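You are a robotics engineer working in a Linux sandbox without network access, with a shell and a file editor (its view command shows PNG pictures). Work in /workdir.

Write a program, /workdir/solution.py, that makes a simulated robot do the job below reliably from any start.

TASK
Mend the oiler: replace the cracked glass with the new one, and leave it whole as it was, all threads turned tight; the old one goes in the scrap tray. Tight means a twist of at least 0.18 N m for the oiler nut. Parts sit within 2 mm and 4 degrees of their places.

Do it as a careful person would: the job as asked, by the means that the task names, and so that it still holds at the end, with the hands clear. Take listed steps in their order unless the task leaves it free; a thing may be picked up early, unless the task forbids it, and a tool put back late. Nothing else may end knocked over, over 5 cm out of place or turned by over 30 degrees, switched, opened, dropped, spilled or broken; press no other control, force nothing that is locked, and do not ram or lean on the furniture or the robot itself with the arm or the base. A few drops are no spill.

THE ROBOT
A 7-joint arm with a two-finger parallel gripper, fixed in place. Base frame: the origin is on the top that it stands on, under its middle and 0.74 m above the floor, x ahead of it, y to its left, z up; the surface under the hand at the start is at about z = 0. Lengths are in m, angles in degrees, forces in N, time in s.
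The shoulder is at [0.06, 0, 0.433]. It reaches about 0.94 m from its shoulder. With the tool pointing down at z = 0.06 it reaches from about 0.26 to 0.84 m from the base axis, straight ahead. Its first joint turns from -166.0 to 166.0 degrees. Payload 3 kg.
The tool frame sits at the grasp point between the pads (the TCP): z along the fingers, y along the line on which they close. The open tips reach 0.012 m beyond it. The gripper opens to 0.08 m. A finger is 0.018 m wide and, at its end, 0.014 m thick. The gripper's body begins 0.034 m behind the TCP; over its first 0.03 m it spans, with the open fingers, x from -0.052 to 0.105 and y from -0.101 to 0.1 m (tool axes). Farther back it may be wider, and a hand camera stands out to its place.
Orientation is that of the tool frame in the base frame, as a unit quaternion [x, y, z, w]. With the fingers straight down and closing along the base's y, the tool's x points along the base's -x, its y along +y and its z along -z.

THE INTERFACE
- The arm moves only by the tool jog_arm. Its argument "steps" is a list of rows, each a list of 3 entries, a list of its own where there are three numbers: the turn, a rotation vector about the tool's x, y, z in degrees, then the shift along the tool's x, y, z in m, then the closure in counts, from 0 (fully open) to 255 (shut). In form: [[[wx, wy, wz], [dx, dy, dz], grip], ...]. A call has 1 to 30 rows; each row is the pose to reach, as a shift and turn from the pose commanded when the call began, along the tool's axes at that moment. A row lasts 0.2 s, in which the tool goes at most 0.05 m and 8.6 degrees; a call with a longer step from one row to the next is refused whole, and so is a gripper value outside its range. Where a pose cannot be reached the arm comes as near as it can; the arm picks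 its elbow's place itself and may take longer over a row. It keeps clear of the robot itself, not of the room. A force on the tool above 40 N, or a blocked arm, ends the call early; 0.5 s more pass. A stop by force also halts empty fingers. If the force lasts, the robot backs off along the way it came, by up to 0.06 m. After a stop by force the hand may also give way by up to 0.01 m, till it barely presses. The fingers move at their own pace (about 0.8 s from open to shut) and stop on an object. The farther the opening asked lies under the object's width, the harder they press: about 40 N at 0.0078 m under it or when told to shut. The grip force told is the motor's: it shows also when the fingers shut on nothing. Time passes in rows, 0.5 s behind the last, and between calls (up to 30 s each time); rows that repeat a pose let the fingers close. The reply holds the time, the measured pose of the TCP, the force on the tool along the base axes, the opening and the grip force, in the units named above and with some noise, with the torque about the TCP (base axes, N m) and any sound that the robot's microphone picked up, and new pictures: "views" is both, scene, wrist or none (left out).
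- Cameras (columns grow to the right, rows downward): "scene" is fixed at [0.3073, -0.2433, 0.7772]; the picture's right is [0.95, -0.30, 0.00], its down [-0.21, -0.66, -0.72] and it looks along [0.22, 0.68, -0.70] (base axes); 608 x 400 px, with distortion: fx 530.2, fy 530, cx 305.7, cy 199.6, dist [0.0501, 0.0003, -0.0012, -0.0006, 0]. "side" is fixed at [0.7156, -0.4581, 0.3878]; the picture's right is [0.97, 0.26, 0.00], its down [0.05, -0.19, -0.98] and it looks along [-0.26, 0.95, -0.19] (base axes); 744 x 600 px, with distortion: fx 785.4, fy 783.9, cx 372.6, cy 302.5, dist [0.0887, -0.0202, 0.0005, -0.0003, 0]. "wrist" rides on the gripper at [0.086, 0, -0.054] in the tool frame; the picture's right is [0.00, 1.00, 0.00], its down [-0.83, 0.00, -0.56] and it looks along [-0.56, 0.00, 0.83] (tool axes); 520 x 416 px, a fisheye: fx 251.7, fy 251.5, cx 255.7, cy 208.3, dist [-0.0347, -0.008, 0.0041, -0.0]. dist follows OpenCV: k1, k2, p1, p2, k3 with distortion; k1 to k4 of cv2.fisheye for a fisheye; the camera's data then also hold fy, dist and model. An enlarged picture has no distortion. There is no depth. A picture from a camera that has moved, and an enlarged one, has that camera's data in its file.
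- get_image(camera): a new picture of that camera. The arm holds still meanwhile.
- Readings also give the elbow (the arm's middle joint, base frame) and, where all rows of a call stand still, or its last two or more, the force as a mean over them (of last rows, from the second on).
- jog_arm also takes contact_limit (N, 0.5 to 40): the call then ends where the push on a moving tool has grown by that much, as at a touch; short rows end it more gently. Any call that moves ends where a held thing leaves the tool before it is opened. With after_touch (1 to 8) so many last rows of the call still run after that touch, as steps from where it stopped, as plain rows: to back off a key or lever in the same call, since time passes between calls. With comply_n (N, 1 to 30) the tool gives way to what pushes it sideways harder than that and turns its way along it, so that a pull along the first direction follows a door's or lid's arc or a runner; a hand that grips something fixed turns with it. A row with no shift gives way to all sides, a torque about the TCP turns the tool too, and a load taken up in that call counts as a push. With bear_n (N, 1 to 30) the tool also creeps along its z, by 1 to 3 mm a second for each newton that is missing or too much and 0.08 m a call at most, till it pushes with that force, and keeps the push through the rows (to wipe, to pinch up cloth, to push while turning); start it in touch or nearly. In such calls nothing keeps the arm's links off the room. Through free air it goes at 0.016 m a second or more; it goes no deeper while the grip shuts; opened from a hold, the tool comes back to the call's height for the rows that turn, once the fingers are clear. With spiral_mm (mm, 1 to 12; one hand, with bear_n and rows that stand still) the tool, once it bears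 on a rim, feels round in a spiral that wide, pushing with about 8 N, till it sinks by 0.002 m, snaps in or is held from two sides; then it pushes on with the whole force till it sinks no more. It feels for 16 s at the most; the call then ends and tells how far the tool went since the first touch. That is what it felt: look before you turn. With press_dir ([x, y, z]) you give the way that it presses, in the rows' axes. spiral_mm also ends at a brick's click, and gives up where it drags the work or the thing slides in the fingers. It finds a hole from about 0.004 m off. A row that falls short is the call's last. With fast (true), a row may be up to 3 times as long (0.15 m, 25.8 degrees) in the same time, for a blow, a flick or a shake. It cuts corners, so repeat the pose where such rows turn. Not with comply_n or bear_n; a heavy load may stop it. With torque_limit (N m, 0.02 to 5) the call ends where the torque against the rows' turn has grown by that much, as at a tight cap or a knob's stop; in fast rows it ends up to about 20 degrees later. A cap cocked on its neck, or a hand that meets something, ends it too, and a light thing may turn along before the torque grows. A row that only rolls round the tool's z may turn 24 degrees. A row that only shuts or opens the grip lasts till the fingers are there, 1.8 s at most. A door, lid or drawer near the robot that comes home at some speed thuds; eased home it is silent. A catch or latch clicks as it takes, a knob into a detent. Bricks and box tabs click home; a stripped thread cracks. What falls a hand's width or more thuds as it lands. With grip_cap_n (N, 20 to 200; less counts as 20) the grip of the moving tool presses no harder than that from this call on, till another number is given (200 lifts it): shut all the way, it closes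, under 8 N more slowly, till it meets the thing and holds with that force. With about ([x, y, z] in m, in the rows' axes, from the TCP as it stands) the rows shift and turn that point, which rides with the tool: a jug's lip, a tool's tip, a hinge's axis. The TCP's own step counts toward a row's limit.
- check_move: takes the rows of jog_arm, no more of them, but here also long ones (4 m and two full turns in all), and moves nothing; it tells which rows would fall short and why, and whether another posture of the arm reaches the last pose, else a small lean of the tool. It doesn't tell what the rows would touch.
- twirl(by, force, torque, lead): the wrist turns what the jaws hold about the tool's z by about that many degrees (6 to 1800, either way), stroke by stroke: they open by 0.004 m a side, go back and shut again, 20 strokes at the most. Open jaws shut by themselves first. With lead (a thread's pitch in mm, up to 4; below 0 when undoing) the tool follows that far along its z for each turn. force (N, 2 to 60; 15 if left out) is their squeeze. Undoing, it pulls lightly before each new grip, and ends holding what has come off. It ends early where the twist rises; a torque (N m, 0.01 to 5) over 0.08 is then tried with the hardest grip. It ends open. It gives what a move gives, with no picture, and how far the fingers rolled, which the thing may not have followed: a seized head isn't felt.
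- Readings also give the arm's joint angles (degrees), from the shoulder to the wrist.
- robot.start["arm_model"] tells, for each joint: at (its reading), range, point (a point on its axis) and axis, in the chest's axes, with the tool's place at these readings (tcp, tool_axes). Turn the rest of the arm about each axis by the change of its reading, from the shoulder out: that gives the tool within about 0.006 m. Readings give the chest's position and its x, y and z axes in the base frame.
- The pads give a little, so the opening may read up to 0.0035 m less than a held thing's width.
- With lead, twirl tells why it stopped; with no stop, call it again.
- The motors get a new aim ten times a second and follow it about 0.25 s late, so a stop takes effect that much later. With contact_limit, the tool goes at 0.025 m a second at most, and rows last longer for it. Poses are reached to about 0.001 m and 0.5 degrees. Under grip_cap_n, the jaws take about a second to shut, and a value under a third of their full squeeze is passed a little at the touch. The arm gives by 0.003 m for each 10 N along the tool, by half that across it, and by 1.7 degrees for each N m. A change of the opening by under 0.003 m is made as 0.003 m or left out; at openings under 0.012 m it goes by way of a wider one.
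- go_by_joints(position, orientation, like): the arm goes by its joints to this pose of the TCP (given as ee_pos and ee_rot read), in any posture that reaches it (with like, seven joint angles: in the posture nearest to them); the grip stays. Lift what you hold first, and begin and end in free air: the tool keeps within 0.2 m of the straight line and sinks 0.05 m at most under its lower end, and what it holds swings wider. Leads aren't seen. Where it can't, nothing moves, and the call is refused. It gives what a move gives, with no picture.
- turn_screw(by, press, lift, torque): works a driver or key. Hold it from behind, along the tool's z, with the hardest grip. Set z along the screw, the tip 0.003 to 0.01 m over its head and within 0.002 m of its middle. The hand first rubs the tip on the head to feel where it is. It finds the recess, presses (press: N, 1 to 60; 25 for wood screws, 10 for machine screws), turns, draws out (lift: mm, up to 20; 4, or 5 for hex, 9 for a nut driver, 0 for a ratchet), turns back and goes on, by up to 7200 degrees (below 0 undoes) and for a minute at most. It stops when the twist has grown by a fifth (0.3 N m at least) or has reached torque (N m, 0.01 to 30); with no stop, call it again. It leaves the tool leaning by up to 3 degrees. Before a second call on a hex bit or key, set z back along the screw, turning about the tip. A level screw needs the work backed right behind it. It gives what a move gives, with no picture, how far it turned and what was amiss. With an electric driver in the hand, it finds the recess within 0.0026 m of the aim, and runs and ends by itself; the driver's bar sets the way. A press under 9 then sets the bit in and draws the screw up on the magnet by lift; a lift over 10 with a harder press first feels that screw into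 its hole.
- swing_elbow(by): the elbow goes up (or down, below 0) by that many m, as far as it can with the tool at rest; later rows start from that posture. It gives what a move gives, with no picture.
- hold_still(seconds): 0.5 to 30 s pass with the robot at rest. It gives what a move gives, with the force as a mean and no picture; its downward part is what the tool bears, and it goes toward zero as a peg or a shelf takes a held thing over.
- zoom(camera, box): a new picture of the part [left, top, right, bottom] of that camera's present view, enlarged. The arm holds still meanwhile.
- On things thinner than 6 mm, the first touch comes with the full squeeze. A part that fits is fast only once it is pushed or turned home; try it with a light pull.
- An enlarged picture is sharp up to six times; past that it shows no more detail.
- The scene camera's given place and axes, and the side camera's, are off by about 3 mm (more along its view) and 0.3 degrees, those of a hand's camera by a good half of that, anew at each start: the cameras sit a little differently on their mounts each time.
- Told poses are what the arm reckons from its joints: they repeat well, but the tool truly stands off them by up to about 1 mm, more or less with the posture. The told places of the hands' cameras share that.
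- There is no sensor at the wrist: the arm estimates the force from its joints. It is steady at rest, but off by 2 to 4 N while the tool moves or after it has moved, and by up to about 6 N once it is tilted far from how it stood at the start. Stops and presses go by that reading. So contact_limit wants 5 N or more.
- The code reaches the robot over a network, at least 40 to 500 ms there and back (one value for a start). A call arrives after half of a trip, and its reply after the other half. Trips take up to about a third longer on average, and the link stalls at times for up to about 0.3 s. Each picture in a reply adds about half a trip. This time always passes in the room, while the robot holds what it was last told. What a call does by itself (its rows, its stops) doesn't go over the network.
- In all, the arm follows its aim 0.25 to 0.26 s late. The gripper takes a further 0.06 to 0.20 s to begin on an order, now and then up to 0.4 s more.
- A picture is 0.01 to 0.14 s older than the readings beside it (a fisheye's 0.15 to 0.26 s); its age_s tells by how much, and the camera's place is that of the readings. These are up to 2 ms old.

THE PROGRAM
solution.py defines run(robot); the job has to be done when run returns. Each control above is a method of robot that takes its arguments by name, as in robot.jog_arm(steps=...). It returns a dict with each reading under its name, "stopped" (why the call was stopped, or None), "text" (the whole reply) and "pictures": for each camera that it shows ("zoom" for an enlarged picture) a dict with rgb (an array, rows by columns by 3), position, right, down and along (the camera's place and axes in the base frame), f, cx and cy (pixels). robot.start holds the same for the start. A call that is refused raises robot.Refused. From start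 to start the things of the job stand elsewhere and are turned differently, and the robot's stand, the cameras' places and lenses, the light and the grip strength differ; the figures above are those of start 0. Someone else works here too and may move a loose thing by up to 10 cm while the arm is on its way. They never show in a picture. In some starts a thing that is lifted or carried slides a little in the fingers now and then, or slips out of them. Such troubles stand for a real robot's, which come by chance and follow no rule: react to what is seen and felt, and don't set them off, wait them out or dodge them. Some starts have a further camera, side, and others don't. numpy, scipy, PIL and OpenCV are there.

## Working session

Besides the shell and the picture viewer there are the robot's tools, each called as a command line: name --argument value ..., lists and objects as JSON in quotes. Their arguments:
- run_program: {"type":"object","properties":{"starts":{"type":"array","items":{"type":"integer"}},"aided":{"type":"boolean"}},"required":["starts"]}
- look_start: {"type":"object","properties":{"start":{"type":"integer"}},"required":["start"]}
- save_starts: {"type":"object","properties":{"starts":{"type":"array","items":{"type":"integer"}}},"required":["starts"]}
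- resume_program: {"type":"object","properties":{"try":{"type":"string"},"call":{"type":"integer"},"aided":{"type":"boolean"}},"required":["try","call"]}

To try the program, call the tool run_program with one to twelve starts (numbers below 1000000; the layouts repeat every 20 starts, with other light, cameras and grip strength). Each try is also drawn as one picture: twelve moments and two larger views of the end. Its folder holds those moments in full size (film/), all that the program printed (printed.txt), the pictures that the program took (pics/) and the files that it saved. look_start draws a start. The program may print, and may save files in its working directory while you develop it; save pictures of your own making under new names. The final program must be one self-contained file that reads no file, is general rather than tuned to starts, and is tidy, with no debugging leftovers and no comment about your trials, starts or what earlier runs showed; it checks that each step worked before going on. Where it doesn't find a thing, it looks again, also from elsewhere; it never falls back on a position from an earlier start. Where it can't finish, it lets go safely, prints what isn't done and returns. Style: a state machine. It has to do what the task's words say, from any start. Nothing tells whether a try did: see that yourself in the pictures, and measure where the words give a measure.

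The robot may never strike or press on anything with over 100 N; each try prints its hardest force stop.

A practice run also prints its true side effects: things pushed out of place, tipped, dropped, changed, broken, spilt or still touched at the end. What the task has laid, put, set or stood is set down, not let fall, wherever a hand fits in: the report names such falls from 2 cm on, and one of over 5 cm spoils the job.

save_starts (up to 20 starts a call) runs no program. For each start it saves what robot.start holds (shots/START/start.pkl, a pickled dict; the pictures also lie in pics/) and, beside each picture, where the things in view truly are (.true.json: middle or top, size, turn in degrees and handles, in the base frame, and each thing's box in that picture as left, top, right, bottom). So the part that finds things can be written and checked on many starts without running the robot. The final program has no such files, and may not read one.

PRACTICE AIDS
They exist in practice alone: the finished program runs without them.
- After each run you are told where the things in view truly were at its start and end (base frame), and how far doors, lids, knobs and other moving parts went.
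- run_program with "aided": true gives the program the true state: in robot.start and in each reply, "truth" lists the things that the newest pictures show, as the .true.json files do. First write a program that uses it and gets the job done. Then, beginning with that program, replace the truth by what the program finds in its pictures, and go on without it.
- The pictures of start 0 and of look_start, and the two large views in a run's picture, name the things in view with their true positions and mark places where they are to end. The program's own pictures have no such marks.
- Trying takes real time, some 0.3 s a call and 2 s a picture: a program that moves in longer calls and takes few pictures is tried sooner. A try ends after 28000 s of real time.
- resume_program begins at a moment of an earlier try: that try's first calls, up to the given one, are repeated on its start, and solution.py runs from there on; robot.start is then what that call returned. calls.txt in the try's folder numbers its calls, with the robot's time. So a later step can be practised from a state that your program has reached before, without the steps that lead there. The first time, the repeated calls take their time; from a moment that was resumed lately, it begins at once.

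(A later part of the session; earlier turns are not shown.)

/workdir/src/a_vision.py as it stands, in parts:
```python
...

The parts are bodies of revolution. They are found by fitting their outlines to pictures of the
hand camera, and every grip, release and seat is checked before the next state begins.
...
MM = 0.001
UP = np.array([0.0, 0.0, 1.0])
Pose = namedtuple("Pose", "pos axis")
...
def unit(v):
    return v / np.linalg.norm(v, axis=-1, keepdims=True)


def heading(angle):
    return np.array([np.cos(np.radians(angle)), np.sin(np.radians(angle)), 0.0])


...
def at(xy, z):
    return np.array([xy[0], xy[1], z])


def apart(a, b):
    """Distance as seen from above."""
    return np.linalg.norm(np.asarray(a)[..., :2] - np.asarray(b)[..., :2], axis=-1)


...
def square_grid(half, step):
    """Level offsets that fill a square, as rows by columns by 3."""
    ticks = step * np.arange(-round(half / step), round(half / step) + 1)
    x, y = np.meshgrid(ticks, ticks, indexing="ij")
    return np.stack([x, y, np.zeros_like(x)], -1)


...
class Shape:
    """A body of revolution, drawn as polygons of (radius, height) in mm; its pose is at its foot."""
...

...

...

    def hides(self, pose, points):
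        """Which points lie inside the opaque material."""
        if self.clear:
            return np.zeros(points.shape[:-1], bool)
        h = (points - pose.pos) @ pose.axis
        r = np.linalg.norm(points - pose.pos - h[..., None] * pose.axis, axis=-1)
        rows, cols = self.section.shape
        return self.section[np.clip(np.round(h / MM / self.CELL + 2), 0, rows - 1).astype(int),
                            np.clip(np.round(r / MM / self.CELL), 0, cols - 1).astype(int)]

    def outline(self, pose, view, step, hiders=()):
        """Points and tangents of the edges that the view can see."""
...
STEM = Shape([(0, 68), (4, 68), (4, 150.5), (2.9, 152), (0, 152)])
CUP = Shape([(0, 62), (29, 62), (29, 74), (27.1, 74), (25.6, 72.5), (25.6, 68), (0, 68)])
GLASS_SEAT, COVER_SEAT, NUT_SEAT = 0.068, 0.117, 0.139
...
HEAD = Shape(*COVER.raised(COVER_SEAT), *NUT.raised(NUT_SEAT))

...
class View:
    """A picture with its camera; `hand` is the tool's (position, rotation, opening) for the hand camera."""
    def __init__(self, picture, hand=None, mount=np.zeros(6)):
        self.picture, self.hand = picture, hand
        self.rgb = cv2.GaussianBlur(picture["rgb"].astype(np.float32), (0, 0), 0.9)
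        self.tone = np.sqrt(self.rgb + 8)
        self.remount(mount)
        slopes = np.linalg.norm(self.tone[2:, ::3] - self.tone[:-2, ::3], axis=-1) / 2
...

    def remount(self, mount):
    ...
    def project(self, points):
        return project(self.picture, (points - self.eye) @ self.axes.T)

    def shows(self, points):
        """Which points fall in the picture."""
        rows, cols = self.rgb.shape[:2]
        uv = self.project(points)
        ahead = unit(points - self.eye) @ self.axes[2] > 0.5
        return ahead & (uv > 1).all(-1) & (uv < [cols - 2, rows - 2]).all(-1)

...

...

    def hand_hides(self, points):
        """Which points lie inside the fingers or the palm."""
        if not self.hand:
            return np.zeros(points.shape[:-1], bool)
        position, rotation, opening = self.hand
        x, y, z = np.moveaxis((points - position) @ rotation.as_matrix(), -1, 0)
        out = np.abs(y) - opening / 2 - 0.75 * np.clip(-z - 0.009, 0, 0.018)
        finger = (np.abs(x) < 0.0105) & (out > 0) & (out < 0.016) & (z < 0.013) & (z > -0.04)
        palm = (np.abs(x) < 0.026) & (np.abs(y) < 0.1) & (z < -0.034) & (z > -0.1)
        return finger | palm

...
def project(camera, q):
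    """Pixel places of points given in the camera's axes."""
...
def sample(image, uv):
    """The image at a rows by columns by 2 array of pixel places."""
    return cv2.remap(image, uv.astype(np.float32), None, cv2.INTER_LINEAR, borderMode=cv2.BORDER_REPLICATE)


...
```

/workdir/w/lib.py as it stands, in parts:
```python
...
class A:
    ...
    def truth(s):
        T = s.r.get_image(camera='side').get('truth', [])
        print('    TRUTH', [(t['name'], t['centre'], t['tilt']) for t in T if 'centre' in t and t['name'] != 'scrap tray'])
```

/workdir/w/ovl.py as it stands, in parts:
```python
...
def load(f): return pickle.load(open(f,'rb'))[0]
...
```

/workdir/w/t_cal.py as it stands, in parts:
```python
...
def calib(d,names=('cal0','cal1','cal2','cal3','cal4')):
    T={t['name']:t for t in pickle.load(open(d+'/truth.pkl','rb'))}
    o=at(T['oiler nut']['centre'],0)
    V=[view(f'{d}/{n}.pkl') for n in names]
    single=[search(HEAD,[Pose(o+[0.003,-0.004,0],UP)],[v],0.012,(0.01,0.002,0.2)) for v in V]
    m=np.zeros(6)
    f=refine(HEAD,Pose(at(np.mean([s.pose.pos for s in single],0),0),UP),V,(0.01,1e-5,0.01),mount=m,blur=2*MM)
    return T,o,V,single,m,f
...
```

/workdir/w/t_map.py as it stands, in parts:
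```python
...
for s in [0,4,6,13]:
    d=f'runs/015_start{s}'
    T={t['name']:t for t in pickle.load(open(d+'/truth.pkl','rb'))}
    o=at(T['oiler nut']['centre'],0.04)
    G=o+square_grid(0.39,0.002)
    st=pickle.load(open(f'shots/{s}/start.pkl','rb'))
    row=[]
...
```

View /workdir/w/v.png

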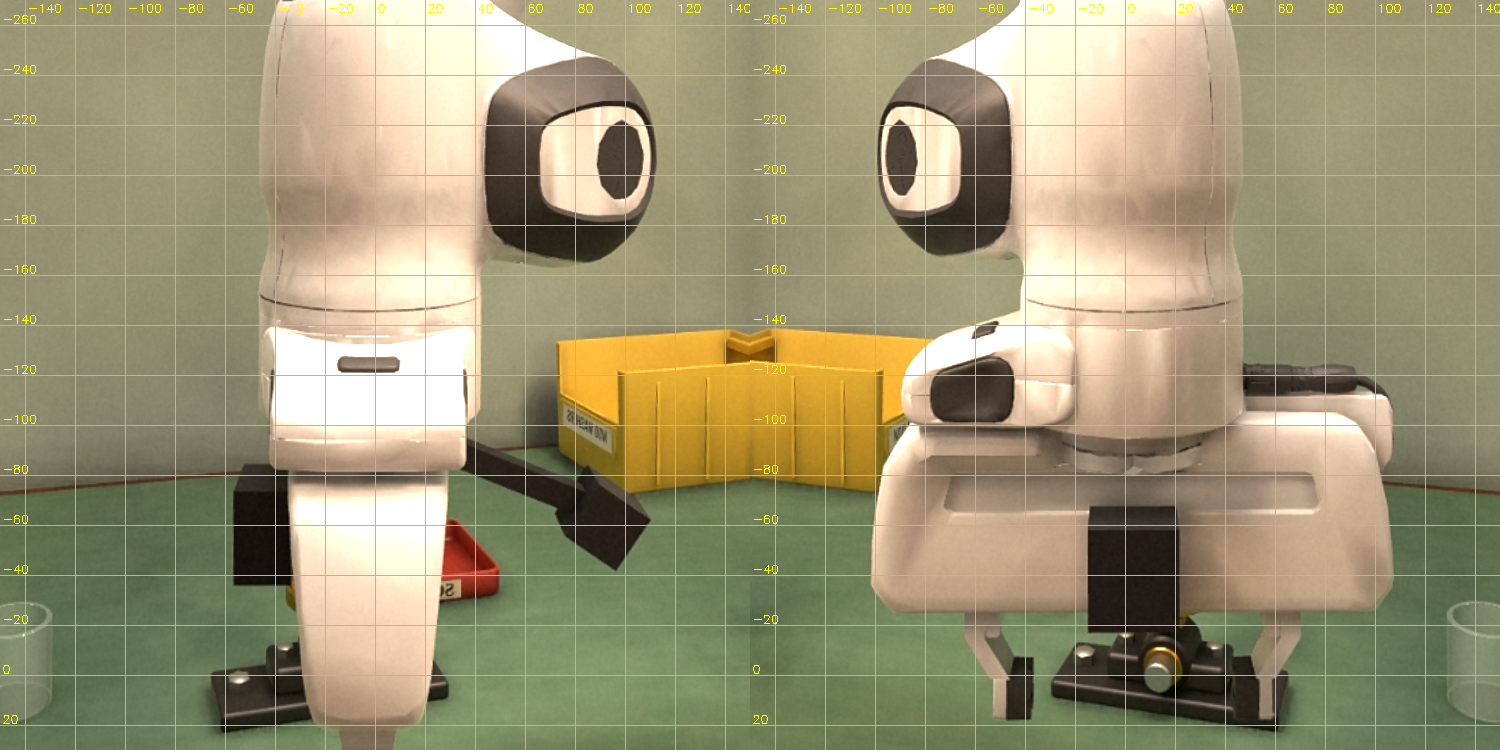

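```bash
cd /workdir && python3 - <<'E'
import re
s=open('src/a_vision.py').read()
s=s.replace('''        self.grain = max(0.015, np.percentile(slopes[self.rgb[1:-1, ::3].max(-1) > 30], 35))
''','''        self.grain = max(0.015, np.percentile(slopes[self.rgb[1:-1, ::3].max(-1) > 20], 35))
        hue, saturation, value = cv2.split(cv2.cvtColor(self.rgb / 255, cv2.COLOR_RGB2HSV))
        self.green = (hue > 62) & (hue < 170) & (saturation > 0.1) & (value > 0.08)
        self.brass = (hue > 26) & (hue <= 62) & (saturation + 0.4 * value > 0.66)
        self.red = ((hue < 15) | (hue > 345)) & (saturation > 0.35) & (value > 0.2)
''')
s=s.replace('''    def hand_hides(self, points):''','''    def read(self, image, points):
        """The values of an image of this view at a rows by columns by 3 array of points; 0 outside."""
        return sample(image.astype(np.float32), self.project(points)) * self.shows(points)

    def detail(self):
        """Fine contrast, in units of the picture's usual one: this is how clear glass shows."""
        grey = self.tone.mean(-1)
        band = np.abs(cv2.GaussianBlur(grey, (0, 0), 0.7) - cv2.GaussianBlur(grey, (0, 0), 2.0))
        return np.minimum(band / (np.median(band[self.rgb.max(-1) > 20]) + 1e-3), 8)

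    def hand_hides(self, points):''')
open('src/a_vision.py','w').write(s)
E
cat > src/b_bench.py <<'E'


# ---------------------------------------------------------------- the bench

def ring(radius, z, count=8):
    return [at(radius * heading(angle), z) for angle in np.arange(count) * 360 / count]


def peaks(scores, places, least, spacing):
    """The places of the local maxima above `least`, the best first."""
    top = (scores == ndimage.maximum_filter(scores, spacing)) & (scores > least)
    found = []
    for place in places[top][np.argsort(-scores[top])]:
        if all(apart(place, other) > 0.03 for other in found):
            found.append(place)
    return found


def oiler_candidates(views):
    """Places where the views show a small brass head on a dark foot, the likeliest first."""
    grid = square_grid(0.88, 0.008)
    scores = np.zeros(grid.shape[:2])
    for view in views:
        def share(mask, offsets):
            return np.mean([view.read(mask, grid + offset) for offset in offsets], 0)

        dark = ~view.green & ~view.brass & (view.rgb.max(-1) < np.median(view.rgb.max(-1)))
        head = share(view.brass, ring(0.02, 0.125) + ring(0, 0.15, 1))
        alone = share(~view.brass, ring(0.07, 0.16))
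        foot = share(dark, ring(0.02, 0.015)) * share(view.green, ring(0.1, 0))
        scores += head * alone ** 2 * (0.1 + foot)
    scores[np.abs(apart(grid, UP) - 0.56) > 0.3] = 0
    return peaks(ndimage.gaussian_filter(scores, 1), grid, 0.08, 9)


class Bench:
    """A map of the table round the oiler: what is bare, where the tray is, how high things stand."""

    CELL = 0.003

    def __init__(self, oiler):
        self.oiler = oiler
        self.cells = oiler + square_grid(0.51, self.CELL)
        self.bare = np.zeros(self.cells.shape[:2], bool)
        self.tray = None

    def index(self, points):
        ij = np.round((points[..., :2] - self.cells[0, 0, :2]) / self.CELL).astype(int)
        return tuple(np.moveaxis(np.clip(ij, 0, len(self.cells) - 1), -1, 0))

    def in_sight(self, view, z):
        """Cells whose points at height z the view sees steeply and past the oiler."""
        points = self.cells + z * UP
        seen = view.shows(points) & (apart(points, view.eye) < 1.1 * (view.eye[2] - z))
        for h in np.arange(0.04, 0.16, 0.01):
            seen &= apart(points + (view.eye - points) * (h - z) / (view.eye[2] - z), self.oiler) > 0.036
        return seen

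    def note(self, view, load=None):
        """Takes in a picture from above; `load` is the middle of a part that hides some of it."""
        seen = self.in_sight(view, 0)
        if load is not None:
            rays, to_load = unit(self.cells - view.eye), load - view.eye
            seen &= np.linalg.norm(np.cross(rays, to_load), axis=-1) > 0.045
        rough = ndimage.gaussian_filter(view.read(view.detail(), self.cells), 3) > 2.3
        self.bare[seen] = ((view.read(view.green, self.cells) > 0.5) & ~rough)[seen]
        return self.find_tray(view)

    def find_tray(self, view):
        """Looks for a whole red rectangle of the tray's size; tells whether there was one."""
        red = view.read(view.red, self.cells + TRAY_RIM * UP) > 0.5
        labels, count = ndimage.label(ndimage.binary_opening(red, np.ones((2, 2))))
        for k in range(1, count + 1):
            spots = self.cells[labels == k][:, :2].astype(np.float32)
            centre, size, angle = cv2.minAreaRect(spots)
            corners = np.c_[cv2.boxPoints((centre, size, angle)), np.full(4, TRAY_RIM)]
            if (0.095 < min(size) and max(size) < 0.17 and view.shows(corners).all()
                    and len(spots) * self.CELL ** 2 > 0.5 * size[0] * size[1]):
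                self.tray = Pose(at(centre, TRAY_FLOOR), heading(angle + 90 * (size[1] > size[0])))
                return True
        return False

    def in_tray(self, points):
        """How far points lie inside the tray's outer edge."""
        if self.tray is None:
            return np.full(np.shape(points)[:-1], -1.0)
        offset = points - self.tray.pos
        return np.minimum(TRAY_HALF[0] - np.abs(offset @ self.tray.axis),
                          TRAY_HALF[1] - np.abs(offset @ np.cross(UP, self.tray.axis)))

    def floor(self, place):
        return TRAY_FLOOR if self.in_tray(place) > 0 else 0.0

    def heights(self, parts):
        """How high things stand in each cell, with the given parts; large unknown things count as tall."""
        to_oiler, in_tray = apart(self.cells, self.oiler), self.in_tray(self.cells)
        unknown = ~self.bare & (to_oiler > 0.11) & (in_tray < -0.03)
        heights = 0.13 * ndimage.binary_opening(unknown, np.ones((30, 30)), border_value=1)
        heights[in_tray > -0.002] = TRAY_RIM
        heights[in_tray > 0.007] = TRAY_FLOOR
        heights[(to_oiler < 0.08) & ~self.bare] = 0.014
        heights[to_oiler < 0.04] = 0.045
        heights[to_oiler < CUP.radius] = CUP.height
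        heights[to_oiler < STEM.radius] = STEM.height
        for part in parts:
            under = apart(self.cells, part.middle) < part.shape.radius + self.CELL
            heights[under] = np.maximum(heights[under], part.shape.extent(part.pose)[1])
        return heights

    def room(self, parts):
        """Distance of each cell from whatever is not bare table."""
        room = ndimage.distance_transform_edt(self.bare) * self.CELL
        for part in parts:
            room = np.minimum(room, apart(self.cells, part.middle) - part.shape.radius)
        return room

    def free_spot(self, parts, wanted):
        """A bare spot within easy reach, with the wanted room round it if there is any, near the oiler."""
        to_oiler = apart(self.cells, self.oiler)
        scores = np.minimum(np.minimum(self.room(parts), to_oiler - 0.06), wanted) - 0.15 * to_oiler
        scores -= np.maximum(np.abs(apart(self.cells, UP) - 0.54) - 0.13, 0)
        return self.cells[np.unravel_index(scores.argmax(), scores.shape)].copy()

    def spots(self, view, clear):
        """Places where the view shows something small: clear glass, or else brass or amber."""
        z = 0.035 if clear else 0.012
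        if clear:
            opaque = ndimage.binary_opening(~view.green, np.ones((4, 4)))
            plain = ~ndimage.binary_dilation(opaque, iterations=5)
            cue = np.maximum(view.detail() - 2, 0) * plain / 4
        else:
            cue = view.brass
        cue = view.read(cue, self.cells + z * UP) * self.in_sight(view, z)
        scores = ndimage.gaussian_filter(cue, 5) - ndimage.gaussian_filter(cue, 15)
        return peaks(scores, self.cells, 0.06, 13)
E
python3 - <<'E'
s=open('/workdir/src/a_vision.py').read()
s=s.replace('''    def hides(self, pose, points):''','''    def extent(self, pose):
        """Heights of the lowest and of the highest point."""
        centres = pose.pos[2] + self.rings[:, 1] * pose.axis[2]
        spans = self.rings[:, 0] * np.linalg.norm(pose.axis[:2])
        return (centres - spans).min(), (centres + spans).max()

    def resting(self, place, axis):
        """The pose with that axis whose middle is over the place and whose lowest point is as high as it."""
        pose = Pose(place - axis * self.height / 2, axis)
        return Pose(pose.pos + UP * (place[2] - self.extent(pose)[0]), axis)

    def hides(self, pose, points):''')
s=s.replace('''HEAD = Shape(''','''TRAY_HALF, TRAY_FLOOR, TRAY_RIM = (0.065, 0.055), 0.004, 0.022
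HEAD = Shape(''')
open('/workdir/src/a_vision.py','w').write(s)
E
cat > w/env.py <<'E'
import sys,pickle,time,glob,json,os
os.chdir('/workdir')
for f in sorted(glob.glob('src/[a-y]_*.py')): exec(compile(open(f).read(),f,'exec'))
np.set_printoptions(precision=2,suppress=True,linewidth=170)
def view(f,mount=np.zeros(6)):
    p,l=pickle.load(open(f,'rb'))
    return View(p,(np.array(l['ee_pos']),Rotation.from_quat(l['ee_rot']),l['width']),mount)
def draw(v,shape,pose,hiders=(),k=1,im=None):
    if im is None: im=cv2.resize(v.picture['rgb'][:,:,::-1].copy(),None,fx=k,fy=k,interpolation=cv2.INTER_CUBIC)
    for u in v.project(shape.outline(pose,v,1.5*MM,hiders)[0]): cv2.circle(im,tuple(np.round((u+0.5)*k-0.5).astype(int).tolist()),0 if k<2 else 1,(255,0,255),-1)
    return im
def start_truth(s):
    T={}
    for f in glob.glob(f'shots/{s}/pics/*.true.json'):
        for t in json.load(open(f))['things']: T[t['name']]=t
    return T
def montage(ims,cols,H=None):
    if H: ims=[cv2.resize(im,(int(im.shape[1]*H/im.shape[0]),H),interpolation=cv2.INTER_AREA if H<im.shape[0] else cv2.INTER_CUBIC) for im in ims]
    rows=[np.hstack(ims[j:j+cols]) for j in range(0,len(ims),cols)]
    W=max(r.shape[1] for r in rows)
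    cv2.imwrite('w/v.png',np.vstack([np.pad(r,((0,0),(0,W-r.shape[1]),(0,0))) for r in rows]))
E
cat > w/t_b.py <<'E'
exec(open('/workdir/w/env.py').read())
for s in range(20):
    d=pickle.load(open(f'shots/{s}/start.pkl','rb')); o=at(start_truth(s)['oiler nut']['centre'],0)
    V={k:View(p) for k,p in d['pictures'].items()}
    t=time.time()
    print(s,[np.round(apart(np.array(oiler_candidates([V[k] for k in ks])+[o+9]),o)*1e3)[:-1].astype(int).tolist() for ks in (('scene','wrist','side'),('scene','wrist'),('scene',))],'%.1f'%(time.time()-t))
ims=[]
for s in [0,1,3,4,6,9,10,12,13,16,17,19]:
    d=f'runs/015_start{s}'
    T={t['name']:t for t in pickle.load(open(d+'/truth.pkl','rb'))}
    o=at(T['oiler nut']['centre'],0); g=at(T['glass']['centre'],0); tr=T['scrap tray']; 
    b=Bench(o); out=[]; t=time.time()
    for n in ('over0','over1'):
        v=view(f'{d}/{n}.pkl'); ok=b.note(v)
        out.append((ok and int(apart(b.tray.pos,tr.get('centre',tr.get('top')))*1e3), [int(apart(p,g)*1e3) for p in b.spots(v,True)],[int(apart(p,o)*1e3) for p in b.spots(v,False)]))
    print(s,out,'%.1f'%(time.time()-t))
    H=b.heights([]); im=np.dstack([b.bare*100,np.clip(H*4000,0,255),np.clip(H*1600,0,255)]).astype(np.uint8)
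    for w in (0.08,0.16):
        i,j=b.index(b.free_spot([],w)); cv2.circle(im,(int(j),int(i)),5,(255,255,255),1)
    ims.append(im)
montage(ims,4)
E
python3 w/t_b.py
```

```text
0 [[7, 550, 412, 387], [22, 412, 387, 511], [18]] 1.3
1 [[1, 788, 850], [10, 788, 850], [27, 788, 850]] 1.3
2 [[14, 561, 541, 457, 566], [14, 454], [17]] 1.3
3 [[4, 591, 669, 679, 551, 684, 338, 632, 333, 693, 693], [4, 669, 338, 333, 516, 693], [11, 669, 693]] 1.3
4 [[3, 696, 375, 421, 373, 388, 350, 584, 696, 754, 553, 440, 1378], [6, 375, 421, 423, 440], [19]] 1.3
5 [[11, 416], [1, 416], [7]] 1.3
6 [[13, 589, 416, 670, 683, 775], [13, 416, 775], [13]] 1.3
7 [[4, 1006, 518, 471, 1191], [8], [14]] 1.3
8 [[9, 251], [9], [9]] 1.3
9 [[14, 625, 357], [11], [28]] 1.3
10 [[5, 532, 269], [3, 548, 523], [3]] 1.3
11 [[4, 674, 722, 715, 436, 1402], [11, 674, 722, 1402], [18, 674, 1402]] 1.3
12 [[2, 592, 700, 718, 413, 337, 369, 459, 417, 320, 1328], [2, 700, 718, 413, 337, 369, 459, 417, 1328], [13, 700, 413, 337, 369, 1328]] 1.3
13 [[10, 412, 382, 673, 424, 1114, 374], [10], [16]] 1.3
14 [[3, 567, 231, 608, 634, 687, 704, 1052], [6], [3]] 1.3
15 [[6, 673, 552], [6, 673, 529], [10, 673]] 1.3
16 [[3, 388, 441, 402, 347, 595], [12, 388, 441, 402], [23, 378, 441]] 1.3
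17 [[8, 553, 406, 395, 397, 688, 589, 377], [24, 406, 395, 397, 377], [31]] 1.3
18 [[5, 687, 446, 615, 539, 494, 237, 816], [21, 687, 615, 816], [27, 687, 615, 816]] 1.3
19 [[8, 588, 405, 391, 484, 450, 688, 756], [8, 405, 391, 484, 450, 756], [26]] 1.4
0 [(7, [3], [403]), (7, [12], [387])] 0.6
1 [(6, [9, 177], []), (4, [15, 150, 342, 163], [])] 0.7
3 [(False, [3, 123], [399, 394]), (3, [8, 136], [378])] 0.7
4 [(3, [10], []), (1, [10], [])] 0.7
6 [(False, [10], [417, 391, 409]), (5, [14, 370, 333, 376, 248], [])] 0.7
9 [(11, [10, 365, 314, 119], []), (False, [14, 113, 122], [])] 0.6
10 [(4, [15], []), (False, [9, 161, 204], [])] 0.6
12 [(8, [4], [398, 387]), (4, [4, 220, 365], [])] 0.7
13 [(4, [4], [391, 400]), (False, [22], [])] 0.7
16 [(False, [5, 169], [395, 391]), (7, [7, 450, 366, 399, 150], [])] 0.6
17 [(3, [6], [376, 375, 390, 415]), (7, [6], [])] 0.6
19 [(False, [14], [387]), (1, [12, 420, 349, 344], [])] 0.6
```

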